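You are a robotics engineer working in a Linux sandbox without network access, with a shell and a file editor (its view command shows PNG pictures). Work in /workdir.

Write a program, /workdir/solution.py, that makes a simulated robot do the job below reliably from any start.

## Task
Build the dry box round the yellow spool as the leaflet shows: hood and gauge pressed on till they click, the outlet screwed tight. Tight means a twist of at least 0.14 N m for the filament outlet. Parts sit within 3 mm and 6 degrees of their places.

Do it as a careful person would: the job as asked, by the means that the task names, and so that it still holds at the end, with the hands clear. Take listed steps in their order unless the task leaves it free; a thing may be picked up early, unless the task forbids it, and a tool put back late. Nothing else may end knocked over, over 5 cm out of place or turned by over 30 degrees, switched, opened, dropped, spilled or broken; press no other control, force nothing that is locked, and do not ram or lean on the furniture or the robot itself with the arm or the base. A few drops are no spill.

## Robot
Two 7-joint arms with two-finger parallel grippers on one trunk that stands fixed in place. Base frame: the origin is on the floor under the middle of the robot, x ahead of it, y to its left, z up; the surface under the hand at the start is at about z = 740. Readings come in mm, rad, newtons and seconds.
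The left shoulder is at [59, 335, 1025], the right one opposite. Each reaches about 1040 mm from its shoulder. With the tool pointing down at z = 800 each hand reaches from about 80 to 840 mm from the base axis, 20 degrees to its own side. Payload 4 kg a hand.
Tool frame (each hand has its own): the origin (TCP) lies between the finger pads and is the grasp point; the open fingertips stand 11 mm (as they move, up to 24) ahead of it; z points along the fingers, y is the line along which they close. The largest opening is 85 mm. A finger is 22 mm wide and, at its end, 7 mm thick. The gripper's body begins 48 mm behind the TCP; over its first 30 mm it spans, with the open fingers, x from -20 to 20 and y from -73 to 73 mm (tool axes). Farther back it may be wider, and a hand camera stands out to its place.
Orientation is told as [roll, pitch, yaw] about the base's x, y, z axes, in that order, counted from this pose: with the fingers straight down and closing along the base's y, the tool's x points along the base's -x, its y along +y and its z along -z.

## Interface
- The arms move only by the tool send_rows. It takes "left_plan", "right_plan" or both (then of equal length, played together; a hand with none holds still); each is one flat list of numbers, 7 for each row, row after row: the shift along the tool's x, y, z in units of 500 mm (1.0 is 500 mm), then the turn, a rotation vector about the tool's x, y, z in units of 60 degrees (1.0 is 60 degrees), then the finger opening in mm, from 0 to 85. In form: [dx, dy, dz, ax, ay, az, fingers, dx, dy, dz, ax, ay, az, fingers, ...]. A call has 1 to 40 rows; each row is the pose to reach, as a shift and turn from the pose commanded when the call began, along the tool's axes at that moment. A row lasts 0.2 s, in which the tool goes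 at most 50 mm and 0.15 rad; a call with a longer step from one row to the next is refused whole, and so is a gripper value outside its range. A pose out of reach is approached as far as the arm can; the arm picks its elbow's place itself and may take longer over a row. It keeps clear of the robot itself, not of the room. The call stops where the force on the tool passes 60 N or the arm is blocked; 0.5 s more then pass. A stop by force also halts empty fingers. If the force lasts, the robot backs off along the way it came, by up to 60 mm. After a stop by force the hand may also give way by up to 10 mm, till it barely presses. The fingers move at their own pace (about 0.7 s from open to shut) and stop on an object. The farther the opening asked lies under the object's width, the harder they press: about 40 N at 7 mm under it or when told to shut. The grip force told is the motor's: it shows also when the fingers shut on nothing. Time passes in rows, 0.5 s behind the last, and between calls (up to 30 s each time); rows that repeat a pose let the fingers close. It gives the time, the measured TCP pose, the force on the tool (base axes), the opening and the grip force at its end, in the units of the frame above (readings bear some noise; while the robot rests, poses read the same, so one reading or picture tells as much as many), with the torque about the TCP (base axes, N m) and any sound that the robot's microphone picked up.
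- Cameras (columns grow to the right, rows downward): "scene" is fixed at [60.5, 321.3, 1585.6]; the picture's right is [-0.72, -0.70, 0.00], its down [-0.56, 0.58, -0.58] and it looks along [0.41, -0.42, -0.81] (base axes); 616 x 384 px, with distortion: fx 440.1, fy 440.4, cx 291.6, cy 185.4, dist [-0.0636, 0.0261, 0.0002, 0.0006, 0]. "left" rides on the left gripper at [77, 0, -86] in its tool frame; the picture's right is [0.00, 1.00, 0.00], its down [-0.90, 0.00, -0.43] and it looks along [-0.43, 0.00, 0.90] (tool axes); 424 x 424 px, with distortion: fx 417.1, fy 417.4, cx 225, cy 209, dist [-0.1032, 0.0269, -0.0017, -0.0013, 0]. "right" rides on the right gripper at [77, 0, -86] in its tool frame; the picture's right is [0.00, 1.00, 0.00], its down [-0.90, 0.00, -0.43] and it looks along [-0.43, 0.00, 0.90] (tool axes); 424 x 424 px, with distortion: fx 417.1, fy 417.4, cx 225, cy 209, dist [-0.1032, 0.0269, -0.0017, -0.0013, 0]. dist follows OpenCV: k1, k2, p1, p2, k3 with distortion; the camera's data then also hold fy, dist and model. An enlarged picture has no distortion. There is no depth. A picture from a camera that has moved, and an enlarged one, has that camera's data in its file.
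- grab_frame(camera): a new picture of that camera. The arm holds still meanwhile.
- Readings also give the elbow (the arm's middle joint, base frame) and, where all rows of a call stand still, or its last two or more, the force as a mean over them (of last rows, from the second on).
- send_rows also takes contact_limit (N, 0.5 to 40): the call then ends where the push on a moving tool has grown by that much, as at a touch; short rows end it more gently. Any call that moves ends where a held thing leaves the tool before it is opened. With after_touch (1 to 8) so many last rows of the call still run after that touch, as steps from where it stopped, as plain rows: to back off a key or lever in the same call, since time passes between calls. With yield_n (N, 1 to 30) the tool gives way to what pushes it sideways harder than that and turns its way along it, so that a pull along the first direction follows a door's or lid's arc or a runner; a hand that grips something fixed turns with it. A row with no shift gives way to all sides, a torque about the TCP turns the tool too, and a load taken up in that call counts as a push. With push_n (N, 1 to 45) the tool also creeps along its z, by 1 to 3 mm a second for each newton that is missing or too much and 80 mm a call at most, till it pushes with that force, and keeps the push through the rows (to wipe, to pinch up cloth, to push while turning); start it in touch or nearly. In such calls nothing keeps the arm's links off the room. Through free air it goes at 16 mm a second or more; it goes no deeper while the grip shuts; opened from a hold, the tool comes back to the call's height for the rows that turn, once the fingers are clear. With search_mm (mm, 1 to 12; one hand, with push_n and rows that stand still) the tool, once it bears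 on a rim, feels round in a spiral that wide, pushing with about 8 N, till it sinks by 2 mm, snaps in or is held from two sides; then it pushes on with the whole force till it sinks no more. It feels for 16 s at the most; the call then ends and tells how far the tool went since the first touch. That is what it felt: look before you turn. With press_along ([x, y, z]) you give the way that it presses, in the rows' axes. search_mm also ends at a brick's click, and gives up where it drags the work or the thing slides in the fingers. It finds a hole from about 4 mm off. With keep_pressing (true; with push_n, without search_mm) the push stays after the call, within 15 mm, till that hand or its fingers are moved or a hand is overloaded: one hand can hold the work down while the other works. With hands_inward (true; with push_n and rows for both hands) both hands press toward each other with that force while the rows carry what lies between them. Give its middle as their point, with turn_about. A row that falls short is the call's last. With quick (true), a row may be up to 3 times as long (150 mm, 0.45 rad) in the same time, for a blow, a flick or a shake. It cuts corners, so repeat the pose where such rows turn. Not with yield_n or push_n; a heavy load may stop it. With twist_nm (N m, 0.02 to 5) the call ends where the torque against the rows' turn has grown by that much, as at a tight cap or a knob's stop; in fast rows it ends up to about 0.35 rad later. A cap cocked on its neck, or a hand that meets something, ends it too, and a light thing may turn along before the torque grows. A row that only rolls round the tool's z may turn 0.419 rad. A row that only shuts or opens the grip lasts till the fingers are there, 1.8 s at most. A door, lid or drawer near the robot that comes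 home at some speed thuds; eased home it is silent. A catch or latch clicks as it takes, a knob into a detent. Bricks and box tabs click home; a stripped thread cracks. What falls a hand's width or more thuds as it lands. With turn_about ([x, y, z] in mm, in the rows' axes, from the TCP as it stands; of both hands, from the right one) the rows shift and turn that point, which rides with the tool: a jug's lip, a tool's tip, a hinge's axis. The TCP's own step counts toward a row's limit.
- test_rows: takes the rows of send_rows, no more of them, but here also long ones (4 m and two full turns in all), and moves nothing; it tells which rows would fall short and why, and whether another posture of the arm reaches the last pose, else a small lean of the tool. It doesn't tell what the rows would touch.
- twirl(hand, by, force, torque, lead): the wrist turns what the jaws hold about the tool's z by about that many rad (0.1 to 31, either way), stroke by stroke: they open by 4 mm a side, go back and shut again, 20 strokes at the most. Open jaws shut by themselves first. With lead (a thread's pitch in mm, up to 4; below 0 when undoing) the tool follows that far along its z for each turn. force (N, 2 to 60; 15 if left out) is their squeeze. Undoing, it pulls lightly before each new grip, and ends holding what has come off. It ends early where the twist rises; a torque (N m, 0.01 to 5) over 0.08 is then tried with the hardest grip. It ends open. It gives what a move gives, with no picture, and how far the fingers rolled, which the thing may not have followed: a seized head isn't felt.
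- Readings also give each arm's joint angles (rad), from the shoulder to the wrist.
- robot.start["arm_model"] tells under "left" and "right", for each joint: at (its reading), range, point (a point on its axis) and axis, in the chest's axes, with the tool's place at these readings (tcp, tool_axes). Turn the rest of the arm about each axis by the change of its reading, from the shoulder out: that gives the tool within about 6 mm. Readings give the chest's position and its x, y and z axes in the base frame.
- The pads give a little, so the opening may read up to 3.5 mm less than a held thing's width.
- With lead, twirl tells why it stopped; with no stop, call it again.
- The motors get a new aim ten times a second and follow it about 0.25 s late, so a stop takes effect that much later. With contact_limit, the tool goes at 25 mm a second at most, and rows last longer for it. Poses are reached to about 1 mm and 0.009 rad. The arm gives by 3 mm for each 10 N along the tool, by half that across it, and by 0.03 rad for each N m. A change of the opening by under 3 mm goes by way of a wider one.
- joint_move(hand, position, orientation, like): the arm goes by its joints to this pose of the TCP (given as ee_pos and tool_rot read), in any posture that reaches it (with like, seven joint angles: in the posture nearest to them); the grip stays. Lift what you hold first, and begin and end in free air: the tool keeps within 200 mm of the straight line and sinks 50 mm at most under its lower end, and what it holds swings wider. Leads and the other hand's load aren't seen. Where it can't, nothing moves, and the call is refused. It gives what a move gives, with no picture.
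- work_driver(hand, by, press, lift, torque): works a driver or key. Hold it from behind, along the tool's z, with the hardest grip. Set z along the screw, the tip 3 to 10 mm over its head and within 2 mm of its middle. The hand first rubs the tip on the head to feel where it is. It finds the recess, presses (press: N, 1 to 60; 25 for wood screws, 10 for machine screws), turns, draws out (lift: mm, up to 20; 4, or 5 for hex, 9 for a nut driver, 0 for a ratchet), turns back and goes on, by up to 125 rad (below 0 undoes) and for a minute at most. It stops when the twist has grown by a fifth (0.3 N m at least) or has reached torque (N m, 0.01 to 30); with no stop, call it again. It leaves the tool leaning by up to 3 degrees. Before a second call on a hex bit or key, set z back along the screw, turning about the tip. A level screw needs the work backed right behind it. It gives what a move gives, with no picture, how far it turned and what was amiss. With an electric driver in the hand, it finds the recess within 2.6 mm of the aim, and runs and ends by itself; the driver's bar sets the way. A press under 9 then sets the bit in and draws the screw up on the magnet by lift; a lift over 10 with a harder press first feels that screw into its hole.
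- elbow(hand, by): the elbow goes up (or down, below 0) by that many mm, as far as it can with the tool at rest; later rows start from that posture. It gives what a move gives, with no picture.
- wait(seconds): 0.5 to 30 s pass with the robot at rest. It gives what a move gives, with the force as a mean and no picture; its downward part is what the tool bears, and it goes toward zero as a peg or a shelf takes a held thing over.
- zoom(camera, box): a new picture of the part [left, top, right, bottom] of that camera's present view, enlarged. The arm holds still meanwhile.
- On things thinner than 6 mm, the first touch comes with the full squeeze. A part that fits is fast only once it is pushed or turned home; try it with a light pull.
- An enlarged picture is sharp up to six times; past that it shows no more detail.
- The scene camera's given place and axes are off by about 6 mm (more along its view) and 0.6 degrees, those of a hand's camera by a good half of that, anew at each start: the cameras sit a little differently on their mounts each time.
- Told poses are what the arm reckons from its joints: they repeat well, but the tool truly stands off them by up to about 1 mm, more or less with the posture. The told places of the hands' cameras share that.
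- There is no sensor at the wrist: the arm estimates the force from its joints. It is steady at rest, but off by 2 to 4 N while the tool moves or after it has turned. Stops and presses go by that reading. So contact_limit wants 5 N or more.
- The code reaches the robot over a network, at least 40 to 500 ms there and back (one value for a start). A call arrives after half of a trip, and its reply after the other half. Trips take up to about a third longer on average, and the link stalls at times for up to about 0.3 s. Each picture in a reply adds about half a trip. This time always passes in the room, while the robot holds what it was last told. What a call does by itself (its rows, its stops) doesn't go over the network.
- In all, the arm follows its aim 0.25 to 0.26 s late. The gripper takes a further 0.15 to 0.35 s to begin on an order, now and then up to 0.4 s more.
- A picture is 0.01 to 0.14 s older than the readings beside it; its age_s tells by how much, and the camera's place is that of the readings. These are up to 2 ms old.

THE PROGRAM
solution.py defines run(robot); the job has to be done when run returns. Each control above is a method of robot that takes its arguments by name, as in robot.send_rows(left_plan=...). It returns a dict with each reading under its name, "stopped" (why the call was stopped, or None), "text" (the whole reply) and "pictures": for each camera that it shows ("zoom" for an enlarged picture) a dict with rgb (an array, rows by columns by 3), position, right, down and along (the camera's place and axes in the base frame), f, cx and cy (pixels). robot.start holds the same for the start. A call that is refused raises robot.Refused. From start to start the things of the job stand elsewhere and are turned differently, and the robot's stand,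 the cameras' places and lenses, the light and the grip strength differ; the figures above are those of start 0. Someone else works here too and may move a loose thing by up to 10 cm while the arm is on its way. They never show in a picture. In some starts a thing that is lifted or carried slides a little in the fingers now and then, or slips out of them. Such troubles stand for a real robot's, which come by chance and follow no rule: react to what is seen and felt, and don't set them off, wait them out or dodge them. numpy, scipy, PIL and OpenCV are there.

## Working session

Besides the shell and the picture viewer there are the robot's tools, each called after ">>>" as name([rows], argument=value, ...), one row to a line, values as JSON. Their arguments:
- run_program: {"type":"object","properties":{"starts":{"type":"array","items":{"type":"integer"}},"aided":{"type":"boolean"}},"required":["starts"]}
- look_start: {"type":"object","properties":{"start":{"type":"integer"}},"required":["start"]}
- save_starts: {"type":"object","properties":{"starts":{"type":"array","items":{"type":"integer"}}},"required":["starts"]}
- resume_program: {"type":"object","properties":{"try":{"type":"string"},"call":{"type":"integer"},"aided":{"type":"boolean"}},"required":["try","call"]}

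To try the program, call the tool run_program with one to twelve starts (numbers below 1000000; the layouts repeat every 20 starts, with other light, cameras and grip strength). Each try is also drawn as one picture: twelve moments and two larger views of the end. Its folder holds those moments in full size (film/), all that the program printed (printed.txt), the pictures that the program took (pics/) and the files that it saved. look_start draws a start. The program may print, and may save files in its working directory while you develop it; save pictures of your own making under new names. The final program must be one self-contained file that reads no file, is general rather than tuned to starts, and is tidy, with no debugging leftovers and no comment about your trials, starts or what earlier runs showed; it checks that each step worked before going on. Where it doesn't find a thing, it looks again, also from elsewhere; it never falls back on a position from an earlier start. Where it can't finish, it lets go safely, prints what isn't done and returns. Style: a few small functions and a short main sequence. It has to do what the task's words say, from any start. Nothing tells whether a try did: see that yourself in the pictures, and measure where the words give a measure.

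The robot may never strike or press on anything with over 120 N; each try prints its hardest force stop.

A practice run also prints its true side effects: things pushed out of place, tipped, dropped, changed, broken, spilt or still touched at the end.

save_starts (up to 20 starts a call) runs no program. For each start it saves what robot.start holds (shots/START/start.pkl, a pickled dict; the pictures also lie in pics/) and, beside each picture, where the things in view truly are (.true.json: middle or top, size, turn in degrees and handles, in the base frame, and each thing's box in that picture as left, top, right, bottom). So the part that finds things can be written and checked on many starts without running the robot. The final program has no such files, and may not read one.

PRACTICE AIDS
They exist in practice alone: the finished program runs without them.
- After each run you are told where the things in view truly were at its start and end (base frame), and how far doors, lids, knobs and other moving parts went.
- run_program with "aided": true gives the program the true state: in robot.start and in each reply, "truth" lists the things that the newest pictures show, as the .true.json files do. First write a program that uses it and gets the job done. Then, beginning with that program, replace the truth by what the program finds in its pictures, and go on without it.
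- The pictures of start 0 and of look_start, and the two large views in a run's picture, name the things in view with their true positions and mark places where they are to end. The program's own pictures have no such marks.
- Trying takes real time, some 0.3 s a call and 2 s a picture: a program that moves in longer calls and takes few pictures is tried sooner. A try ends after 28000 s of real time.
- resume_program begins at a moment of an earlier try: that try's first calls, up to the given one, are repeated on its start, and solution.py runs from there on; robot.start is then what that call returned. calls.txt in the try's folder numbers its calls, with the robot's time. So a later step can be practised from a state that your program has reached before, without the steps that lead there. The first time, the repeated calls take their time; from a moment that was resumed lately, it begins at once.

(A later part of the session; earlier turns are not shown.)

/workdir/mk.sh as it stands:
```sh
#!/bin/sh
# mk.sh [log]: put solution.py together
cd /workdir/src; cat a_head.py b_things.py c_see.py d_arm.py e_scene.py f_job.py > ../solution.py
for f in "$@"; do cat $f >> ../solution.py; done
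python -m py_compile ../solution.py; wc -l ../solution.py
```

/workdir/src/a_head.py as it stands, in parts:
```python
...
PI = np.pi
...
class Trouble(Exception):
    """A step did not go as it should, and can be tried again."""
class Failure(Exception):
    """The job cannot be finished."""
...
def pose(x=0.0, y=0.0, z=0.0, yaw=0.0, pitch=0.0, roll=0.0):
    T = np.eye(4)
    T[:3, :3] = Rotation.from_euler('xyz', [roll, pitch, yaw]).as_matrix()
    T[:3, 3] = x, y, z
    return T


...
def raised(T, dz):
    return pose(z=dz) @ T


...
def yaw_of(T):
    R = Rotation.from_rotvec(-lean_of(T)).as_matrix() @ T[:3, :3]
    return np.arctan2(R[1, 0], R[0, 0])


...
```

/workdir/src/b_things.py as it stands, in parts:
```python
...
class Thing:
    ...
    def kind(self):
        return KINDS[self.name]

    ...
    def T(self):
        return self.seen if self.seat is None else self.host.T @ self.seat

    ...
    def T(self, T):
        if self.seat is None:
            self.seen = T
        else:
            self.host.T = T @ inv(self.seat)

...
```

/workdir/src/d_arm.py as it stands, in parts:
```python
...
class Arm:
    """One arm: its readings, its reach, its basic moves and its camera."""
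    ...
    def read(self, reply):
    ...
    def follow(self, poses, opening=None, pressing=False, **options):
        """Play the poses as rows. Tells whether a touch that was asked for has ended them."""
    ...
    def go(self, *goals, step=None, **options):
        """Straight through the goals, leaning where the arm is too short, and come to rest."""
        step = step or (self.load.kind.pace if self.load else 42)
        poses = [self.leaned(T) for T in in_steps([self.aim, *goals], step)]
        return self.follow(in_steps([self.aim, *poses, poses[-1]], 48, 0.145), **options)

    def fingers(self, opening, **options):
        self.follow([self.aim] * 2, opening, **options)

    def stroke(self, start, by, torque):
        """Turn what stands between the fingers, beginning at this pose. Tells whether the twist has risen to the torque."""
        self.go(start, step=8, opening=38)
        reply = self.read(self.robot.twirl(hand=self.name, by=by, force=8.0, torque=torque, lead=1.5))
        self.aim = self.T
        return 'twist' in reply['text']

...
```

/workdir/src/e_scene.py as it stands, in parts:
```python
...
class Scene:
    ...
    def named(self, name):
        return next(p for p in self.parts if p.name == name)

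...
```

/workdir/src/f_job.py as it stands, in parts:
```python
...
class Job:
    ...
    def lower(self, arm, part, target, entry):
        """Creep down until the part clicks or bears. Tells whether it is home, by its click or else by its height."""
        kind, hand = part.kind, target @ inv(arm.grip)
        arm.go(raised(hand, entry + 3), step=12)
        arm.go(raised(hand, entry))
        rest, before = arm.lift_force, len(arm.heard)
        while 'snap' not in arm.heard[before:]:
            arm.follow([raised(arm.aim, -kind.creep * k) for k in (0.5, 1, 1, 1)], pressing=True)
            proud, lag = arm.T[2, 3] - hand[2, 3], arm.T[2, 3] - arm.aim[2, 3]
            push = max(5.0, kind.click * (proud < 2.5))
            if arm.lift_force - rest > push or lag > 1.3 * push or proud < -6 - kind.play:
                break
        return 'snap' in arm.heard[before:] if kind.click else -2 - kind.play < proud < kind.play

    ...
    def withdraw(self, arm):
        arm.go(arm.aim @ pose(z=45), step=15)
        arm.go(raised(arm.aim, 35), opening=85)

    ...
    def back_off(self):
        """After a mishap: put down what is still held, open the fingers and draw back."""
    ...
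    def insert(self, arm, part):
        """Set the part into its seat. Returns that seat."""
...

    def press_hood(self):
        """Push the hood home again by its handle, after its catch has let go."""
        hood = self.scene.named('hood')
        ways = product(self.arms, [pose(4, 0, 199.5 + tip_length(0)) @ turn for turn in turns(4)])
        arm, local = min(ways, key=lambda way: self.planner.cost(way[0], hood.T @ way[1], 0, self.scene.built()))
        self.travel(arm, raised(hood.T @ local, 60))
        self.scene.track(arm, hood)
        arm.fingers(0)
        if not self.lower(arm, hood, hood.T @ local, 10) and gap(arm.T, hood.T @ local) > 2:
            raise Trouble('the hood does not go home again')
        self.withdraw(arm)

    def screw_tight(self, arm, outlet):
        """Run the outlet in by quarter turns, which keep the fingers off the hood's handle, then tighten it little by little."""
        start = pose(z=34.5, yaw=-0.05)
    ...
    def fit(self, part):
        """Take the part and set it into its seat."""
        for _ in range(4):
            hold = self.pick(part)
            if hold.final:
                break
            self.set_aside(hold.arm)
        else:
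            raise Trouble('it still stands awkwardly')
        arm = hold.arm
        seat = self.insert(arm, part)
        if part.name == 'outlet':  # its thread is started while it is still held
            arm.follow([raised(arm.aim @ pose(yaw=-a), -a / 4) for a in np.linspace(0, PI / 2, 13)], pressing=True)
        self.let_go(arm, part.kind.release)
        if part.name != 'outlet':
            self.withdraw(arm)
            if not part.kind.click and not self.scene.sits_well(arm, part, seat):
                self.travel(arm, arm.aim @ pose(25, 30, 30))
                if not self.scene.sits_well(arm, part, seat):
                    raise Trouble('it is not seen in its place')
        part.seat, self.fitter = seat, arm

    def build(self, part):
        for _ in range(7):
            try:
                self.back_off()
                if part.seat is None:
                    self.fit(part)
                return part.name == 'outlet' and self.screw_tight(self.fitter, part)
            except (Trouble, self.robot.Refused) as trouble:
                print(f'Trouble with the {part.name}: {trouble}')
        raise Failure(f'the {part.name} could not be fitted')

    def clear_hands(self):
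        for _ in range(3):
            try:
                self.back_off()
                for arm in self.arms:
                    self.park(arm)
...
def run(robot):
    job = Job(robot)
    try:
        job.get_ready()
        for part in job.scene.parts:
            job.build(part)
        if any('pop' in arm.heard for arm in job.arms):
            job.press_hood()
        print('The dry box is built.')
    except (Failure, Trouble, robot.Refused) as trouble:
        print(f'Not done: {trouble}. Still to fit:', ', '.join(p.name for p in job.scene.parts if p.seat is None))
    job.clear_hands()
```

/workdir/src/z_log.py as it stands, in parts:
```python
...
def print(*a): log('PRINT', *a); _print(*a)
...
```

```bash
cd /workdir; cat runs/053_start116/printed.txt; grep -n "" runs/052_start116/log.txt | sed -n '/outlet/,$p' | tail -40 | cut -c1-220; sed -n '255,275p' runs/052_start116/calls.txt | cut -c1-200
```

```text
start [422.4 -42.8 958.3] 2.42 F [-0.9, -2.7, 0.8] M [0.93, 0.41, 0.09] w 25.5 30.7 []
0 [422.4 -42.8 958.3] 2.29 F [0.5, -3.1, 0.6] M [0.97, 0.58, 0.01] w 25.5 30.8 []
1 [422.6 -42.9 958.1] 2.16 F [-0.3, -4.5, 0.5] M [0.82, 0.56, 0.04] w 25.5 30.6 ['pop']
2 [422.6 -42.9 958. ] 2.03 F [0.8, -4.9, 1.0] M [0.97, 0.7, -0.06] w 25.5 31.1 ['pop']
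3 [422.8 -42.9 958. ] 1.9 F [-0.3, -2.7, 0.4] M [0.77, 0.18, -0.12] w 25.5 30.1 ['pop']
4 [422.9 -42.9 958. ] 1.77 F [-1.3, -2.0, 1.0] M [0.54, 0.07, -0.11] w 25.5 31.0 ['pop']
5 [422.8 -42.9 958. ] 1.64 F [-0.7, -3.4, 0.8] M [0.71, 0.05, -0.09] w 25.5 30.6 ['pop']
6 [422.9 -42.9 957.9] 1.51 F [0.9, -3.2, -0.5] M [0.51, 0.29, -0.05] w 25.5 30.9 ['pop']
7 [422.9 -42.9 957.9] 1.38 F [-0.7, -3.8, 0.8] M [0.6, 0.13, -0.04] w 25.5 30.5 ['pop']
8 [422.9 -43.  957.9] 1.25 F [0.2, -4.2, 0.6] M [0.71, 0.34, -0.1] w 25.5 31.3 ['pop']
9 [422.9 -43.  957.8] 1.12 F [-0.2, -3.3, 1.6] M [0.57, 0.24, 0.0] w 25.5 30.8 ['pop']
10 [422.9 -43.1 957.8] 0.99 F [1.4, -2.8, 2.4] M [0.55, 0.24, -0.11] w 25.5 31.0 ['pop']
11 [423.  -43.1 957.8] 0.86 F [-0.1, -2.4, 1.6] M [0.35, 0.02, -0.1] w 25.5 30.9 ['pop']
67: 195  294.4    grip 0.86 [  -3.8   -0.  -201.9] lean [-0.  -0.1] w 15.9  [0.6 1.  0.1] -0.3 truetilt 0
68: 204  306.5        send_rows ['heard: snap'] [420.5, 6.5, 952.2]
69: 204  306.5   LOWER hood True proud 0.3 F 5.9 lag [-0.  -0.1  4. ] stretch 547
70: 210  315.5    examine gauge 0.97 [ 368 -157  749] yaw -2 tilt 0 ERR [ 1.3 -0.4  0.5]  truetilt 0
71: 212  317.5    examine gauge 0.96 [ 368 -157  749] yaw -4 tilt 0 ERR [0.6 0.1 0.5]  truetilt 0
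72: 212  317.5 PICK gauge right [ 368. -157.  771.] twist 1.77 lean 0.0 cost 22 True
73: 218  332.2    grip 0.86 [ -0.1  -0.  -32. ] lean [-0.   0.1] w 44.7  [-0.4  0.2 -0.1]  truetilt 0
74: 220  337.9    grip 0.84 [  0.   -0.  -32.2] lean [0.  0.1] w 44.7  [-1.1  0.1 -0.4]  truetilt 0
75: 221  337.9    track hood True 0.70 [420  10 850] yaw -86 tilt 0 ERR [-1.3 -0.8  0. ] -0.3 truetilt 0
76: 223  340.1    grip 0.84 [  0.1  -0.  -32.3] lean [0.  0.1] w 44.7  [-1.1 -0.3 -0.9]  truetilt 0
77: 234  355.3        send_rows ['heard: snap'] [417.0, 60.5, 953.0]
78: 234  355.3   LOWER gauge True proud -0.8 F 1.66 lag [-0.3  0.1  1. ] stretch 580
79: 242  377.9    examine outlet 0.85 [ 240 -166  754] yaw 4 tilt 0 ERR [-0.2 -0.2  0. ]  truetilt 0
80: 244  379.7    examine outlet 0.88 [ 240 -166  754] yaw 2 tilt 0 ERR [-0.3 -0.   0. ]  truetilt 0
81: 244  379.7 PICK outlet left [ 240. -166.  772.] twist 1.0 lean 0.0 cost 4 True
82: 249  386.4    grip 0.88 [  0.   -0.  -31.8] lean [0. 0.] w 25.5  [0.9 0.2 0.3]  truetilt 1
83: 251  394.3    grip 0.89 [ -0.1  -0.  -31.6] lean [0. 0.] w 25.5  [-0.1  0.4 -0.5]  truetilt 1
84: 252  394.3    track hood True 0.45 [419  11 850] yaw -86 tilt 0 ERR [-0.2 -0.4  0. ] -0.5 truetilt 0
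85: 254  396.0    grip 0.92 [ -0.2  -0.  -31.5] lean [0. 0.] w 25.5  [-0.2  0.3  0.1]  truetilt 1
86: 264  409.4   LOWER outlet True proud -0.3 F 0.69 lag [-0.4 -0.2  3.9] stretch 573
87: 265  412.5        send_rows ['heard: pop'] [422.8, -43.1, 957.9]
88: 269  426.2        twirl ['fingers rolled: 1.449'] [422.7, -42.7, 962.3]
89: 271  437.1        twirl ['fingers rolled: 1.449'] [422.6, -42.8, 961.2]
90: 273  447.6        twirl ['fingers rolled: 1.449'] [422.7, -42.9, 961.4]
91: 275  459.3        twirl ['fingers rolled: 1.449'] [422.8, -42.4, 961.2]
92: 277  469.9        twirl ['fingers rolled: 1.449'] [422.4, -43.4, 960.6]
93: 279  481.3        twirl ['fingers rolled: 1.449'] [422.6, -42.7, 961.8]
94: 281  492.8        twirl ['fingers rolled: 1.449'] [422.9, -42.2, 960.7]
95: 283  503.3        twirl ['fingers rolled: 1.449'] [422.3, -43.2, 961.6]
96: 285  513.8        twirl ['fingers rolled: 1.449'] [422.3, -42.8, 960.9]
97: 287  524.4        twirl ['fingers rolled: 1.449'] [423.1, -42.4, 961.4]
98: 289  534.9        twirl ['fingers rolled: 1.449'] [422.8, -43.2, 960.9]
99: 291  552.3        twirl ['fingers rolled: 0.716', 'stopped: the twist at the wrist rose to the torque asked for'] [422.9, -42.5, 962.0]
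100: 293  559.0        twirl ['fingers rolled: 0.105'] [422.3, -43.2, 961.9]
101: 295  565.4        twirl ['fingers rolled: 0.105'] [422.8, -42.2, 961.1]
102: 297  578.3        twirl ['fingers rolled: 0.0', 'stopped: the twist at the wrist rose to the torque asked for'] [423.2, -43.1, 961.5]
103: 302  595.1    track hood True 0.54 [420  11 850] yaw -87 tilt 0 ERR [ 0.7 -0.4  0. ] -0.6 truetilt 0
104: 310  606.6        send_rows ['heard: snap'] [420.3, 6.8, 974.0]
105: 310  606.6   LOWER hood True proud -0.5 F 2.12 lag [0.1 0.1 2.1] stretch 555
106: 312  609.5 PRINT The dry box is built.
255 397.5 s send_rows
256 398.4 s send_rows
257 399.8 s send_rows
258 401.2 s send_rows
259 402.6 s send_rows
260 403.9 s send_rows
261 405.3 s send_rows
262 406.6 s send_rows
263 408.0 s send_rows
264 409.4 s send_rows
265 412.5 s send_rows
266 413.5 s send_rows
267 415.1 s send_rows
268 418.2 s send_rows
269 426.2 s twirl
270 429.4 s send_rows
271 437.1 s twirl
272 440.2 s send_rows
273 447.6 s twirl
274 450.8 s send_rows
275 459.3 s twirl
```

```bash
cd /workdir; cat > src/z_exp.py <<'EOF'


# ================================================================ development: experiment at the thread's start
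VARIANT = 'relax'
def run(robot):
    name = 'left' if robot.start['left_gripper_width'] < 40 else 'right'
    arm = Arm(robot, name); arm.opening = 0
    def show(tag):
        r = LASTR[0]
        print(tag, arm.T[:3, 3].round(1), round(yaw_of(arm.T), 2), 'F', r[name + '_contact_force'], 'M', r[name + '_wrist_torque'], 'w', arm.width, r[name + '_gripper_force'], arm.heard)
    LASTR = [robot.start]; rd = arm.read
    arm.read = lambda r: (LASTR.__setitem__(0, r), rd(r))[1]
    show('start')
    arm.follow([arm.aim] * 2, pressing=True); show('still')
    if VARIANT == 'relax':
        arm.follow([raised(arm.aim, 1.5), raised(arm.aim, 3)], pressing=True); show('relaxed')
        for k in range(12):
            arm.follow([raised(arm.aim @ pose(yaw=-0.13), -0.13 / 4)], pressing=True); show(k)
    if VARIANT == 'light':
        arm.fingers(23.5, pressing=True); show('light')
        for k in range(12):
            arm.follow([raised(arm.aim @ pose(yaw=-0.13), -0.13 / 4)], pressing=True); show(k)
    if VARIANT == 'release':
        arm.follow([raised(arm.aim, 1.5), raised(arm.aim, 3)], pressing=True); show('relaxed')
        arm.fingers(36, pressing=True); show('open')
        start = raised(arm.aim, 2)
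        for k in range(3):
            arm.stroke(start, 1.45, 0.06); show(k)
EOF
./mk.sh z_exp.py
```

```text
1311 ../solution.py
```

>>> resume_program(try="052_start116", call=264)

```text
start 116: the program ran to its end; ended at 421 s after 14 calls; force stops 0; side effects: db outlet is still touched; picture: runs/054_start116/film.png
truly, at the start (base frame, mm): dry box base middle [419.0, 11.0, 760.0], turned 94.0 degrees; spool roller middle [308.0, 105.0, 753.0], turned -61.0 degrees; spool roller middle [375.0, 176.0, 753.0], turned -92.0 degrees; desiccant pod middle [275.0, -4.0, 749.0], turned -97.0 degrees; small filament spool middle [544.0, 128.0, 817.0], turned -53.0 degrees; dry box hood middle [425.0, -327.0, 840.0], turned -87.0 degrees; humidity gauge middle [367.0, -157.0, 749.0], turned -109.0 degrees; filament outlet middle [240.0, -166.0, 754.0], turned 44.0 degrees; spool chock middle [544.0, 128.0, 753.0], turned -53.0 degrees; outlet stand middle [275.0, -80.0, 747.0], turned -90.0 degrees; dry box leaflet middle [771.0, -2.0, 873.0], turned -91.0 degrees
truly, at the end (base frame, mm): dry box base middle [419.0, 11.0, 760.0], turned 94.0 degrees; spool roller middle [416.0, 53.0, 774.0], turned 93.0 degrees; spool roller middle [423.0, -31.0, 774.0], turned -86.0 degrees; desiccant pod middle [420.0, 10.0, 759.0], turned -137.0 degrees; small filament spool middle [420.0, 11.0, 842.0], turned -86.0 degrees; dry box hood middle [419.0, 11.0, 850.0], turned -86.0 degrees; humidity gauge middle [416.0, 61.0, 931.0], turned -112.0 degrees; filament outlet middle [422.0, -43.0, 941.0], turned 106.0 degrees; outlet stand middle [275.0, -80.0, 747.0], turned -90.0 degrees; spool chock middle [544.0, 128.0, 753.0], turned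 -53.0 degrees; red motor lead middle [399.0, -500.0, 743.0]; red plug middle [275.0, -526.0, 746.0], turned 90.0 degrees; dry box leaflet middle [771.0, -2.0, 873.0], turned -91.0 degrees; red plug middle [275.0, -474.0, 746.0], turned 90.0 degrees; green plug middle [311.0, -669.0, 746.0], turned 0.0 degrees; green plug middle [259.0, -669.0, 746.0], turned 0.0 degrees
start [422.4 -42.8 958.3] 2.42 F [-0.9, -2.7, 0.8] M [0.93, 0.41, 0.09] w 25.5 30.7 []
still [422.4 -42.8 958.3] 2.42 F [-0.9, -2.7, 0.6] M [0.87, 0.37, 0.08] w 25.5 30.8 []
relaxed [422.4 -42.8 958.3] 2.42 F [-0.2, -4.2, -3.9] M [0.88, 0.36, 0.14] w 25.5 30.6 []
0 [422.5 -42.8 958.3] 2.29 F [1.2, -2.9, -2.6] M [0.75, 0.64, 0.07] w 25.5 30.9 []
1 [422.6 -42.8 958.3] 2.16 F [0.1, -3.2, -3.1] M [0.74, 0.25, 0.04] w 25.5 30.6 []
2 [422.6 -42.7 958.3] 2.03 F [1.4, -3.5, -3.6] M [0.86, 0.55, 0.04] w 25.5 31.0 []
3 [422.7 -42.8 958.2] 1.9 F [-0.2, -4.3, -2.3] M [0.84, 0.17, 0.08] w 25.5 31.4 []
4 [422.7 -42.7 958.2] 1.77 F [-0.3, -4.4, -2.9] M [0.87, 0.28, -0.1] w 25.5 30.8 []
5 [422.9 -42.7 958.2] 1.63 F [-0.8, -3.6, -1.7] M [0.79, 0.09, -0.06] w 25.5 31.0 []
6 [422.8 -42.7 958.1] 1.51 F [0.1, -3.2, -4.3] M [0.54, 0.32, -0.01] w 25.5 30.7 []
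7 [422.9 -43.  958.1] 1.38 F [-0.5, -2.3, -3.7] M [0.58, 0.11, -0.08] w 25.5 30.8 []
8 [422.9 -43.  958.1] 1.24 F [0.0, -2.9, -5.5] M [0.47, 0.02, -0.1] w 25.5 30.6 []
9 [422.8 -43.  958.1] 1.12 F [1.8, -2.7, -3.7] M [0.36, 0.0, -0.18] w 25.5 30.1 []
10 [423.  -43.1 958. ] 0.99 F [-0.2, -3.3, -3.6] M [0.42, -0.15, -0.21] w 25.5 30.8 []
11 [422.8 -43.  958. ] 0.85 F [3.0, -4.4, -3.4] M [0.5, 0.03, -0.05] w 25.5 30.8 []
```

```bash
cd /workdir; sed -i "s/^VARIANT = .*/VARIANT = 'release'/" src/z_exp.py; ./mk.sh z_exp.py; grep -n "pop\|LOWER outlet" runs/052_start128/log.txt | cut -c1-200; grep -l "pop" runs/0[3-5]*/log.txt | while read f; do echo $f; grep -B1 -m1 "pop" $f | cut -c1-160; done
```

```text
1311 ../solution.py
85: 264  416.3   LOWER outlet True proud -1.2 F 7.37 lag [-0.2  0.8  3. ] stretch 633
86: 265  419.5        send_rows ['heard: pop'] [572.2, 51.1, 958.9]
runs/036_start0/log.txt
 245  416.7   LOWER outlet True proud -0.4 F 5.2 lag [-0.3 -0.2  3.8] stretch 565
 246  419.9        send_rows ['heard: pop'] [353.5, -87.9, 957.8]
runs/036_start18/log.txt
 243  416.7   LOWER outlet True proud -0.2 F 8.88 lag [ 0.3 -0.6  5.3] stretch 607
 244  420.0        send_rows ['heard: pop'] [489.9, -23.1, 958.7]
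runs/045_start58/log.txt
 202  358.0    grip 0.88 [  1.1  -0.  -39.4] lean [ 0.1 -0. ] w 44.5  [ 0.7 -0.6 -1.6]  truetilt 0
 212  372.7        send_rows ['heard: snap, pop', 'stopped in row 2 (right hand): the held thing left the tool; the commanded pose is now the measured one'] [44
runs/047_start84/log.txt
 213  408.2    grip 0.83 [  0.2   0.  -31.9] lean [0. 0.] w 44.5  [-1.1 -0.2  0.1]  truetilt 1
 224  427.4        send_rows ['heard: snap, pop'] [600.2, 13.4, 953.5]
runs/050_start68/log.txt
 366  664.3    grip 0.87 [  0.6  -0.  -32. ] lean [0. 0.] w 25.5  [ 0.6  0.  -0. ]  truetilt 0
 373  673.9        send_rows ['heard: pop'] [573.3, 51.1, 958.3]
runs/052_start116/log.txt
 264  409.4   LOWER outlet True proud -0.3 F 0.69 lag [-0.4 -0.2  3.9] stretch 573
 265  412.5        send_rows ['heard: pop'] [422.8, -43.1, 957.9]
runs/052_start128/log.txt
 264  416.3   LOWER outlet True proud -1.2 F 7.37 lag [-0.2  0.8  3. ] stretch 633
 265  419.5        send_rows ['heard: pop'] [572.2, 51.1, 958.9]
```

>>> resume_program(try="052_start116", call=264)

```text
start 116: the program ran to its end; ended at 444 s after 9 calls; force stops 0; side effects: none; picture: runs/055_start116/film.png
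truly, at the start (base frame, mm): dry box base middle [419.0, 11.0, 760.0], turned 94.0 degrees; spool roller middle [308.0, 105.0, 753.0], turned -61.0 degrees; spool roller middle [375.0, 176.0, 753.0], turned -92.0 degrees; desiccant pod middle [275.0, -4.0, 749.0], turned -97.0 degrees; small filament spool middle [544.0, 128.0, 817.0], turned -53.0 degrees; dry box hood middle [425.0, -327.0, 840.0], turned -87.0 degrees; humidity gauge middle [367.0, -157.0, 749.0], turned -109.0 degrees; filament outlet middle [240.0, -166.0, 754.0], turned 44.0 degrees; spool chock middle [544.0, 128.0, 753.0], turned -53.0 degrees; outlet stand middle [275.0, -80.0, 747.0], turned -90.0 degrees; dry box leaflet middle [771.0, -2.0, 873.0], turned -91.0 degrees
truly, at the end (base frame, mm): dry box base middle [419.0, 11.0, 760.0], turned 94.0 degrees; spool roller middle [417.0, 53.0, 774.0], turned 94.0 degrees; spool roller middle [423.0, -31.0, 774.0], turned -86.0 degrees; desiccant pod middle [420.0, 10.0, 759.0], turned -137.0 degrees; small filament spool middle [420.0, 11.0, 842.0], turned -86.0 degrees; dry box hood middle [419.0, 11.0, 850.0], turned -86.0 degrees; humidity gauge middle [416.0, 61.0, 931.0], turned -112.0 degrees; filament outlet middle [422.0, -43.0, 940.0], turned -54.0 degrees; outlet stand middle [275.0, -80.0, 747.0], turned -90.0 degrees; spool chock middle [544.0, 128.0, 753.0], turned -53.0 degrees; red motor lead middle [399.0, -500.0, 743.0]; red plug middle [275.0, -526.0, 746.0], turned 90.0 degrees; red plug middle [275.0, -474.0, 746.0], turned 90.0 degrees; dry box leaflet middle [771.0, -2.0, 873.0], turned -91.0 degrees; green plug middle [311.0, -669.0, 746.0], turned 0.0 degrees; green plug middle [259.0, -669.0, 746.0], turned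 0.0 degrees
start [422.4 -42.8 958.3] 2.42 F [-0.9, -2.7, 0.8] M [0.93, 0.41, 0.09] w 25.5 30.7 []
still [422.4 -42.8 958.3] 2.42 F [-0.9, -2.7, 0.6] M [0.87, 0.37, 0.08] w 25.5 30.8 []
relaxed [422.4 -42.8 958.3] 2.42 F [0.0, -4.2, -3.8] M [0.86, 0.41, 0.12] w 25.5 30.6 []
open [422.5 -42.9 957.3] 2.42 F [0.2, -3.9, -5.6] M [0.81, 0.46, -0.08] w 36.3 0.1 []
0 [423.1 -42.9 959.5] 0.97 F [0.2, -2.6, -4.0] M [0.54, 0.33, -0.23] w 38.4 0.2 []
1 [422.7 -42.9 962.7] 0.97 F [-0.7, -1.7, -3.8] M [0.34, 0.13, 0.01] w 38.4 0.1 []
2 [422.6 -42.8 963.3] 0.97 F [-0.2, -1.8, -3.1] M [0.41, 0.18, -0.03] w 38.4 0.1 []
```

```bash
cd /workdir; sed -i "s/^VARIANT = .*/VARIANT = 'relax'/" src/z_exp.py; ./mk.sh z_exp.py
```

```text
1311 ../solution.py
```

>>> resume_program(try="052_start128", call=264)

```text
start 128: the program ran to its end; ended at 427 s after 14 calls; force stops 0; side effects: db outlet is still touched; picture: runs/056_start128/film.png
truly, at the start (base frame, mm): dry box base middle [588.0, 0.0, 760.0], turned -73.0 degrees; spool roller middle [413.0, 34.0, 753.0], turned -61.0 degrees; spool roller middle [499.0, 266.0, 753.0], turned -111.0 degrees; desiccant pod middle [466.0, -138.0, 749.0], turned 128.0 degrees; small filament spool middle [613.0, 246.0, 817.0], turned -48.0 degrees; dry box hood middle [637.0, -293.0, 840.0], turned 16.0 degrees; humidity gauge middle [611.0, -167.0, 749.0], turned 130.0 degrees; filament outlet middle [717.0, 140.0, 754.0], turned -129.0 degrees; outlet stand middle [425.0, -30.0, 747.0], turned -90.0 degrees; spool chock middle [613.0, 246.0, 753.0], turned -48.0 degrees; red plug middle [425.0, -424.0, 746.0], turned 90.0 degrees; red motor lead middle [549.0, -450.0, 743.0]; dry box leaflet middle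 [887.0, -10.0, 873.0], turned -91.0 degrees
truly, at the end (base frame, mm): dry box base middle [589.0, 0.0, 760.0], turned -74.0 degrees; spool roller middle [577.0, 40.0, 774.0], turned -74.0 degrees; spool roller middle [601.0, -41.0, 774.0], turned 106.0 degrees; desiccant pod middle [589.0, -1.0, 759.0], turned 144.0 degrees; small filament spool middle [588.0, -1.0, 842.0], turned -74.0 degrees; dry box hood middle [588.0, -1.0, 850.0], turned 106.0 degrees; humidity gauge middle [602.0, -49.0, 931.0], turned 142.0 degrees; filament outlet middle [573.0, 51.0, 941.0], turned -130.0 degrees; outlet stand middle [425.0, -30.0, 747.0], turned -90.0 degrees; spool chock middle [613.0, 246.0, 753.0], turned -48.0 degrees; dry box leaflet middle [887.0, -10.0, 873.0], turned -91.0 degrees; red plug middle [425.0, -476.0, 746.0], turned 90.0 degrees; green plug middle [409.0, -619.0, 746.0], turned 0.0 degrees; red plug middle [425.0, -424.0, 746.0], turned 90.0 degrees; green plug middle [461.0, -619.0, 746.0], turned 0.0 degrees; red motor lead middle [549.0, -450.0, 743.0]
start [573.2  51.9 959.7] 2.64 F [3.5, 3.6, 7.4] M [-0.38, 0.74, -0.26] w 25.7 35.7 []
still [573.2  51.8 959.7] 2.64 F [3.6, 3.4, 7.3] M [-0.36, 0.75, -0.27] w 25.7 35.9 []
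relaxed [573.1  51.6 959.8] 2.64 F [1.3, 3.6, 3.5] M [-0.48, 0.54, -0.31] w 25.7 36.5 []
0 [573.3  51.8 959.7] 2.51 F [1.7, 2.4, 2.7] M [-0.3, 0.61, -0.29] w 25.7 36.2 []
1 [573.4  51.8 959.6] 2.38 F [0.8, 2.2, 2.4] M [-0.23, 0.46, -0.28] w 25.7 35.2 []
2 [573.7  51.7 959.6] 2.24 F [1.6, 2.9, 2.9] M [-0.2, 0.4, -0.24] w 25.7 35.9 []
3 [573.4  51.6 959.6] 2.11 F [2.0, 1.6, 2.1] M [-0.14, 0.24, -0.31] w 25.7 35.9 []
4 [573.5  51.6 959.5] 1.98 F [1.0, 2.7, 2.4] M [-0.38, 0.15, -0.25] w 25.7 35.8 []
5 [573.1  51.6 959.5] 1.85 F [0.9, 0.8, 3.6] M [-0.17, 0.43, -0.23] w 25.7 35.5 []
6 [572.8  51.5 959.5] 1.72 F [0.1, 0.1, 3.3] M [-0.05, 0.49, -0.29] w 25.7 36.4 []
7 [572.7  51.4 959.5] 1.6 F [-0.5, 3.4, 2.1] M [-0.28, 0.59, -0.12] w 25.7 36.1 []
8 [572.6  51.2 959.3] 1.47 F [-1.0, 0.4, 2.0] M [0.05, 0.46, -0.15] w 25.7 35.9 []
9 [573.2  51.5 959.2] 1.34 F [0.0, 2.2, 2.3] M [-0.14, 0.49, -0.15] w 25.7 35.6 []
10 [573.3  51.6 959.2] 1.2 F [-0.7, 0.4, -0.4] M [0.2, 0.29, -0.03] w 25.7 36.0 []
11 [572.7  51.4 959.2] 1.07 F [-0.3, 1.3, -1.7] M [-0.06, 0.15, 0.12] w 25.7 35.9 []
```

```bash
cd /workdir; cat >> src/z_exp.py <<'EOF'
    if VARIANT == 'side':
        for k in range(10):
            arm.follow([pose(x=0.4) @ arm.aim] * 2, pressing=True); show(k)
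    if VARIANT == 'base':
        for k in range(12):
            arm.follow([raised(arm.aim @ pose(yaw=-0.13), -0.13 / 4)], pressing=True); show(k)
EOF
sed -i "s/^VARIANT = .*/VARIANT = 'side'/" src/z_exp.py; ./mk.sh z_exp.py
```

```text
1317 ../solution.py
```

>>> resume_program(try="052_start116", call=264)

```text
start 116: the program ran to its end; ended at 420 s after 11 calls; force stops 0; side effects: db outlet is still touched; picture: runs/057_start116/film.png
truly, at the start (base frame, mm): dry box base middle [419.0, 11.0, 760.0], turned 94.0 degrees; spool roller middle [308.0, 105.0, 753.0], turned -61.0 degrees; spool roller middle [375.0, 176.0, 753.0], turned -92.0 degrees; desiccant pod middle [275.0, -4.0, 749.0], turned -97.0 degrees; small filament spool middle [544.0, 128.0, 817.0], turned -53.0 degrees; dry box hood middle [425.0, -327.0, 840.0], turned -87.0 degrees; humidity gauge middle [367.0, -157.0, 749.0], turned -109.0 degrees; filament outlet middle [240.0, -166.0, 754.0], turned 44.0 degrees; spool chock middle [544.0, 128.0, 753.0], turned -53.0 degrees; outlet stand middle [275.0, -80.0, 747.0], turned -90.0 degrees; dry box leaflet middle [771.0, -2.0, 873.0], turned -91.0 degrees
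truly, at the end (base frame, mm): dry box base middle [419.0, 11.0, 760.0], turned 94.0 degrees; spool roller middle [417.0, 53.0, 774.0], turned 94.0 degrees; spool roller middle [423.0, -31.0, 774.0], turned -86.0 degrees; desiccant pod middle [420.0, 10.0, 759.0], turned -137.0 degrees; small filament spool middle [420.0, 11.0, 842.0], turned -86.0 degrees; dry box hood middle [421.0, 11.0, 850.0], turned -86.0 degrees; humidity gauge middle [418.0, 60.0, 931.0], turned -111.0 degrees; filament outlet middle [425.0, -43.0, 941.0], turned -165.0 degrees; outlet stand middle [275.0, -80.0, 747.0], turned -90.0 degrees; spool chock middle [544.0, 128.0, 753.0], turned -53.0 degrees; red motor lead middle [399.0, -500.0, 743.0]; dry box leaflet middle [771.0, -2.0, 873.0], turned -91.0 degrees; red plug middle [275.0, -526.0, 746.0], turned 90.0 degrees; red plug middle [275.0, -474.0, 746.0], turned 90.0 degrees; green plug middle [311.0, -669.0, 746.0], turned 0.0 degrees; green plug middle [259.0, -669.0, 746.0], turned 0.0 degrees
start [422.4 -42.8 958.3] 2.42 F [-0.9, -2.7, 0.8] M [0.93, 0.41, 0.09] w 25.5 30.7 []
still [422.4 -42.8 958.3] 2.42 F [-0.9, -2.7, 0.6] M [0.87, 0.37, 0.08] w 25.5 30.8 []
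0 [422.5 -42.8 958.3] 2.42 F [-1.8, -4.8, 0.6] M [0.9, 0.26, 0.16] w 25.5 30.6 []
1 [422.5 -42.8 958.3] 2.42 F [-0.9, -4.9, 1.2] M [1.0, 0.4, 0.05] w 25.5 31.0 []
2 [422.8 -43.  958.6] 2.42 F [-2.0, -3.6, 1.9] M [0.89, 0.37, 0.0] w 25.5 31.0 []
3 [422.8 -43.  958.6] 2.42 F [-2.0, -3.6, 1.9] M [0.87, 0.37, -0.02] w 25.5 31.0 []
4 [423.1 -43.  958.6] 2.42 F [-2.2, -3.8, 1.9] M [0.92, 0.42, -0.01] w 25.5 30.4 []
5 [423.2 -43.  958.6] 2.42 F [-2.4, -3.7, 1.5] M [0.97, 0.42, 0.02] w 25.5 30.9 []
6 [424.3 -43.  958.5] 2.42 F [-3.1, -3.0, 1.3] M [0.72, 0.5, -0.02] w 25.5 30.6 ['pop']
7 [424.3 -43.  958.5] 2.42 F [-2.9, -3.2, 1.3] M [0.74, 0.51, -0.01] w 25.5 31.0 ['pop']
8 [424.5 -43.  958.5] 2.42 F [-3.3, -4.0, 0.6] M [0.69, 0.36, 0.04] w 25.5 30.4 ['pop']
9 [424.7 -43.  958.5] 2.42 F [-3.3, -4.1, 1.2] M [0.76, 0.29, -0.05] w 25.5 31.2 ['pop']
```

```bash
cd /workdir; ls old old/*/ | head -40; ls runs/036_start0; for r in $(ls runs | cut -c1-3 | uniq); do f=$(ls runs/${r}_*/solution.py 2>/dev/null | head -1); [ -n "$f" ] && echo -n "$r:$(grep -c 'thread is started' $f) "; done
```

```text
old:
solution_051_12of12.py
src_051
src_aided
src_before_lying
src_before_stuck

old/src_051/:
a_head.py
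b_things.py
c_see.py
d_arm.py
e_scene.py
f_job.py
z_drop.py
z_log.py
z_resume.py
z_shape.py
z_twist.py

old/src_aided/:
a_head.py
b_arm.py
c_parts.py
d_look.py
d_see.py
e_job.py
z_aided.py

old/src_before_lying/:
a_head.py
b_things.py
c_see.py
d_arm.py
e_scene.py
f_job.py
z_drop.py
z_log.py
z_shape.py
z_twist.py
calls.txt
data.pkl
film
film.png
joints.txt
log.txt
pics
printed.txt
solution.py
002:0 003:0 004:0 005:0 006:0 007:0 008:0 009:0 010:0 011:0 012:0 013:0 014:0 015:0 016:0 017:0 018:0 019:0 020:0 021:0 022:0 023:0 024:0 025:0 026:0 027:0 028:0 029:0 030:0 031:0 032:0 033:1 034:1 035:1 036:1 037:1 038:1 039:1 040:1 041:1 042:1 043:1 044:1 045:1 046:1 047:1 048:1 049:1 050:1 051:1 052:1 053:1 054:1 055:1 056:1 057:1 
```

```bash
cd /workdir; ls runs | grep -E "^02[0-9]|^03[0-3]" | tr '\n' ' '; echo; diff runs/032_*/solution.py $(ls runs/033_*/solution.py | head -1) 2>/dev/null | head -60; grep -n "outlet" old/src_aided/e_job.py | head -20
```

```text
020_start4 021_start4 022_start4 023_start4 024_start0 024_start17 025_start0 025_start13 025_start3 026_start1 026_start10 026_start11 026_start12 026_start14 026_start2 026_start4 026_start5 026_start6 026_start7 026_start8 026_start9 027_start12 027_start2 028_start5 029_start5 030_start5 031_start12 032_start11 033_start1 033_start2 033_start5 033_start7 
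7,8c7,9
< from dataclasses import dataclass, field
< from itertools import product
---
> from dataclasses import dataclass, field, replace
> from itertools import chain, product
> from operator import itemgetter
14d14
< from scipy.optimize import least_squares
19a20
> first = itemgetter(0)
52a54,57
> def tilt_of(T):
>     return np.arccos(np.clip(T[2, 2], -1, 1))
> 
> 
64a70,92
> def between(A, B, t):
>     M = turned(A, Rotation.from_matrix(B[:3, :3] @ A[:3, :3].T).as_rotvec() * t, A[:3, 3])
>     M[:3, 3] += (B - A)[:3, 3] * t
>     return M
> 
> 
> def gap(A, B):
>     return norm((B - A)[:3, 3])
> 
> 
> def in_steps(poses, step, turn=0.13):
>     """The poses after the first, with more put in wherever the way between two is too long."""
>     out = []
>     for A, B in zip(poses, poses[1:]):
>         n = int(max(gap(A, B) / step, Rotation.from_matrix(B[:3, :3] @ A[:3, :3].T).magnitude() / turn)) + 1
>         out += [between(A, B, k / n) for k in range(1, n + 1)]
>     return out
> 
> 
> def grid(xs, ys, zs):
>     return np.stack(np.meshgrid(xs, ys, zs, indexing='ij'), axis=-1).squeeze()
> 
> 
77,79c105,107
< def wheel(diameter, axis_z, *xs):
<     """Circles round a level axis that runs along x."""
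<     return disc(diameter, *xs)[:, ::-1] + [0, 0, axis_z]
---
> def wheel(diameter, axis_z, *offsets, axis='x'):
>     """Circles round a level axis."""
>     return disc(diameter, *offsets)[:, [2, 1, 0] if axis == 'x' else [0, 2, 1]] + [0, 0, axis_z]
96a125,532
> # ---------------------------------------------------------------- how the things look
> 
> @dataclass(frozen=True)
> class Colour:
>     """Tones are log ratios against the wood of the table."""
>     edge: tuple             # weights of red, green and blue whose sum falls off at its edge
>     blueness: tuple = (-9, 9)
>     redness: tuple = (-9, 9)
>     lightness: tuple = (-9, 9)
>     either: bool = False    # whether what lies behind it is as often lighter as darker
> 
42:                strokes = (0, -PI / 4, -PI / 2) if part.name == 'outlet' else (0,)
233:        """Start the thread while the outlet is still held, then twirl it until the twist stops the wrist."""
251:        raise Trouble('the outlet does not get tight')
264:        if part.name == 'outlet':
```

```bash
cd /workdir; for d in runs/0[12]* runs/03[0-2]*; do n=$(grep -c twirl $d/calls.txt); p=$(cat $d/log.txt $d/printed.txt 2>/dev/null | grep -c "pop"); [ $n -gt 0 ] && echo -n "${d##*/}:$n:$p "; done
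```

```text
019_start4:3:0 020_start4:2:0 021_start4:2:1 022_start4:11:0 025_start0:3:2 026_start5:1:1 026_start6:1:1 028_start5:7:0 030_start5:13:0 
```

```bash
cd /workdir; for r in 019_start4 020_start4 021_start4 022_start4; do echo == $r; grep -A22 "def screw" runs/$r/solution.py | head -26; tail -8 runs/$r/printed.txt | cut -c1-200; done 2>&1 | head -130
```

```text
== 019_start4
[0.06, -0.1, -0.01] [0.008, 0.007, 2.871] 264.6
      [(' hood', [550.0, 27.0, 850.0], 165.0, 0), ('utlet', [498.0, 42.0, 939.0], -48.0, 0)]
21 r p [497.7, 42.2, 964.2] e None F [-0.6, 1.7, -1.3] w 38.4 0.0 ['fingers rolled: 6.283', 'strokes: 4']
[-0.27, -0.33, -0.09] [0.009, 0.007, 2.868] 298.5
      [(' hood', [550.0, 27.0, 850.0], 165.0, 0), ('utlet', [498.0, 42.0, 938.0], -48.0, 0)]
23 r p [498.1, 42.5, 963.9] e None F [0.1, -0.4, 0.4] w 38.4 0.0 ['fingers rolled: 5.707', 'strokes: 5', 'stopped: the twist at the wrist rose to the torque asked for']
[0.0, -0.23, -0.05] [0.016, -0.002, -2.272] 339.9
      [(' hood', [550.0, 28.0, 850.0], 165.0, 0), ('utlet', [498.0, 42.0, 936.0], -44.0, 0)]
== 020_start4
  File "solution.py", line 10, in call
    o=getattr(s.r,name)(**k); s.st.update(o); s.last=o
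           ~~~~~~~~~~~~^^
Refused: row 1 steps farther than a row can; nothing moved
== 021_start4
29 [497.9, 42.1, 960.0] -2.859 F [0.6, -0.7, 4.1] Tz 0.14 25.6 38.2 []
30 [497.9, 41.9, 960.0] -2.99 F [0.0, 1.0, -0.4] Tz 0.03 25.6 37.6 []
31 [498.0, 41.9, 960.0] -3.13 F [2.0, 1.5, 1.1] Tz -0.08 25.6 37.8 []
32 [497.6, 41.4, 959.9] 3.016 F [2.9, 1.1, 1.2] Tz 0.02 25.6 37.8 []
33 [498.1, 41.5, 959.8] 2.88 F [0.6, 1.3, 1.6] Tz 0.11 25.6 37.8 []
34 [497.7, 41.3, 959.7] 2.74 F [1.4, -3.2, 1.9] Tz 0.01 25.6 38.1 ['heard: pop']
6.439999999999994
      [(' hood', [547.0, 21.0, 850.0], 157.0, 0), ('utlet', [497.0, 42.0, 936.0], -56.0, 0)]
== 022_start4
0.2 412.7 [498.1, 42.0, 960.3] 2.042 F [-0.1, 0.6, -0.3] Tz -0.15 38.4 0.035 2 ['stopped: the twist at the wrist rose to the torque asked for']
      [(' hood', [550.0, 26.0, 850.0], 162.0, 0), ('utlet', [498.0, 42.0, 936.0], -48.0, 0)]
0.25 426.2 [498.7, 42.3, 960.4] 1.974 F [0.6, -0.8, 0.4] Tz -0.09 38.4 0.035 2 ['stopped: the twist at the wrist rose to the torque asked for']
      [(' hood', [547.0, 20.0, 850.0], 155.0, 0), ('utlet', [498.0, 43.0, 936.0], -56.0, 0)]
0.3 440.5 [498.8, 43.0, 960.5] 1.924 F [0.5, -0.7, 0.0] Tz -0.12 38.4 0.017 2 ['stopped: the twist at the wrist rose to the torque asked for']
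      [(' hood', [545.0, 14.0, 850.0], 149.0, 0), ('utlet', [499.0, 42.0, 936.0], -63.0, 0)]
0.4 450.3 [499.0, 40.2, 961.5] 0.592 F [-2.9, 0.6, 0.4] Tz 0.02 38.4 1.501 2 []
      [(' hood', [473.0, -9.0, 850.0], 64.0, 0), ('utlet', [497.0, 39.0, 936.0], -149.0, 0)]
```

```bash
cd /workdir; sed -n '/PICK gauge/,$p' runs/045_start58/log.txt | head -24 | cut -c1-200; grep -h "held thing left" runs/04[5-9]*/log.txt runs/05*/log.txt | grep snap | cut -c1-150
```

```text
 192  339.8 PICK gauge right [ 352. -173.  771.] twist 4.48 lean 0.0 cost 0 True
 197  348.1    grip 0.70 [  0.5  -0.  -32.5] lean [-0. -0.] w 44.7  [ 0.3 -0.9 -0.7]  truetilt 0
 199  355.4    grip 0.69 [  1.2  -0.  -39.4] lean [ 0. -0.] w 44.5  [-0.3 -0.7 -0.6]  truetilt 0
 200  355.4    track hood True 0.72 [468  27 850] yaw -69 tilt 0 ERR [-0.1 -0.7 -0. ] -0.5 truetilt 0
 202  358.0    grip 0.88 [  1.1  -0.  -39.4] lean [ 0.1 -0. ] w 44.5  [ 0.7 -0.6 -1.6]  truetilt 0
 212  372.7        send_rows ['heard: snap, pop', 'stopped in row 2 (right hand): the held thing left the tool; the commanded pose is now the measured one'] [449.3, 74.1, 963.6]
 212  372.7 PRINT Trouble with the gauge: stopped in row 2 (right hand): the held thing left the tool
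 219  385.8    examine gauge 0.87 [446  70 936] yaw 34 tilt 27 ERR [-4.5 -2.6  5.1]  truetilt 0
 219  385.8 SURVEY done
 219  385.8 PRINT Trouble with the gauge: no hand can take it
 222  401.9    examine gauge 0.99 [451  69 940] yaw 33 tilt 32 ERR [-0.4 -3.6  8.8]  truetilt 0
 224  405.9    examine gauge 0.59 [456  68 939] yaw -178 tilt 48 ERR [ 4.8 -5.2  8.3]  truetilt 0
 226  405.9    examine gauge 0.66 [453  63 935] yaw -177 tilt 71 ERR [ 1.6 -9.6  3.6]  truetilt 0
 227  405.9    examine gauge 0.48 [449 347 761] yaw 149 tilt 39 ERR [  -1.8  273.7 -170. ]  truetilt 0
 228  405.9    examine gauge 0.53 [444 349 761] yaw 149 tilt 39 ERR [  -6.6  275.7 -169.9]  truetilt 0
 230  424.3    examine gauge 0.97 [451  77 941] yaw -166 tilt 43 ERR [0.2 3.8 9.9]  truetilt 0
 232  427.2    examine gauge 0.87 [452  78 941] yaw -156 tilt 43 ERR [0.8 5.  9.9]  truetilt 0
 234  431.4    examine gauge 0.60 [451  75 931] yaw -1 tilt 0 ERR [-0.4  2.1 -0. ]  truetilt 0
 236  431.4    examine gauge 0.59 [451  75 931] yaw 3 tilt 0 ERR [-0.4  2.2 -0. ]  truetilt 0
 236  431.4 PICK gauge left [451.  75. 953.] twist 5.54 lean 0.0 cost 15 True
 241  447.4        send_rows ['heard: pop'] [450.7, 75.0, 968.8]
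 242  447.4    grip 0.74 [  2.2  -0.  -32.5] lean [ 0. -0.] w 44.7  [ 0.1  0.1 -1.2]  truetilt 0
 244  449.9    grip 0.87 [  2.3   0.  -32.6] lean [ 0.2 -0. ] w 44.7  [ 0.8 -0.5 -1. ]  truetilt 0
 245  449.9    track hood True 0.43 [469  26 850] yaw -68 tilt 0 ERR [ 1.1  0.  -1. ] 0.6 truetilt 0
 212  372.7        send_rows ['heard: snap, pop', 'stopped in row 2 (right hand): the held thing left the tool; the commanded pose is now the measured
```

```bash
cd /workdir; cat dev/ed.py; cp -r src old/src_before_release; python - <<'EOF'
import sys; sys.path.insert(0,'dev')
p='src/f_job.py'; s=open(p).read()
def sub(a,b):
    global s
    assert s.count(a)==1,(s.count(a),a); s=s.replace(a,b)
sub("""        if part.name == 'outlet':  # its thread is started while it is still held
            arm.follow([raised(arm.aim @ pose(yaw=-a), -a / 4) for a in np.linspace(0, PI / 2, 13)], pressing=True)
""","")
sub("""            arm.follow([raised(arm.aim, -kind.creep * k) for k in (0.5, 1, 1, 1)], pressing=True)
""","""            try:
                arm.follow([raised(arm.aim, -kind.creep * k) for k in (0.5, 1, 1, 1)], pressing=True)
            except Trouble:
                if 'snap' not in arm.heard[before:]:  # else its catch has drawn it out of the fingers
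                    raise
""")
sub('''    def press_hood(self):
        """Push the hood home again by its handle, after its catch has let go."""
        hood = self.scene.named('hood')
''','''    def keep_latched(self):
        """If the hood's catch has been heard to let go, push the hood home again by its handle."""
        hood = self.scene.named('hood')
        if hood.seat is None or not any('pop' in arm.heard for arm in self.arms):
            return
''')
sub("""            raise Trouble('the hood does not go home again')
        self.withdraw(arm)
""","""            raise Trouble('the hood does not go home again')
        for each in self.arms:
            each.heard.clear()
        self.withdraw(arm)
""")
sub("""    def build(self, part):
        for _ in range(7):
            try:
                self.back_off()
                if part.seat is None:
                    self.fit(part)
                return part.name == 'outlet' and self.screw_tight(self.fitter, part)
            except (Trouble, self.robot.Refused) as trouble:
                print(f'Trouble with the {part.name}: {trouble}')
        raise Failure(f'the {part.name} could not be fitted')
""","""    def build(self, part):
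        \"\"\"One step of the leaflet, taken up again after each mishap.\"\"\"
        loose = part.name == 'outlet'
        for _ in range(7):
            try:
                self.back_off()
                if part.seat is None:
                    self.fit(part)
                if loose:
                    self.screw_tight(self.fitter, part)
                    loose = False
                return self.keep_latched()
            except (Trouble, self.robot.Refused) as trouble:
                print(f'Trouble with the {part.name}: {trouble}')
        raise Failure(f'the {part.name} could not be fitted')
""")
sub("""        if any('pop' in arm.heard for arm in job.arms):
            job.press_hood()
""","")
open(p,'w').write(s)
EOF
./mk.sh z_log.py
```

```text
def sub(f,*pairs):
    f='/workdir/src/'+f; s=open(f).read()
    for a,b in pairs:
        assert s.count(a)==1,(f,a,s.count(a)); s=s.replace(a,b)
    open(f,'w').write(s)
def swap(f,start,end,new):
    f='/workdir/src/'+f; s=open(f).read(); assert s.count(start)==1,(start,s.count(start)); i=s.index(start); j=s.index(end,i+1) if end else len(s)
    open(f,'w').write(s[:i]+new+s[j:])
1355 ../solution.py
```

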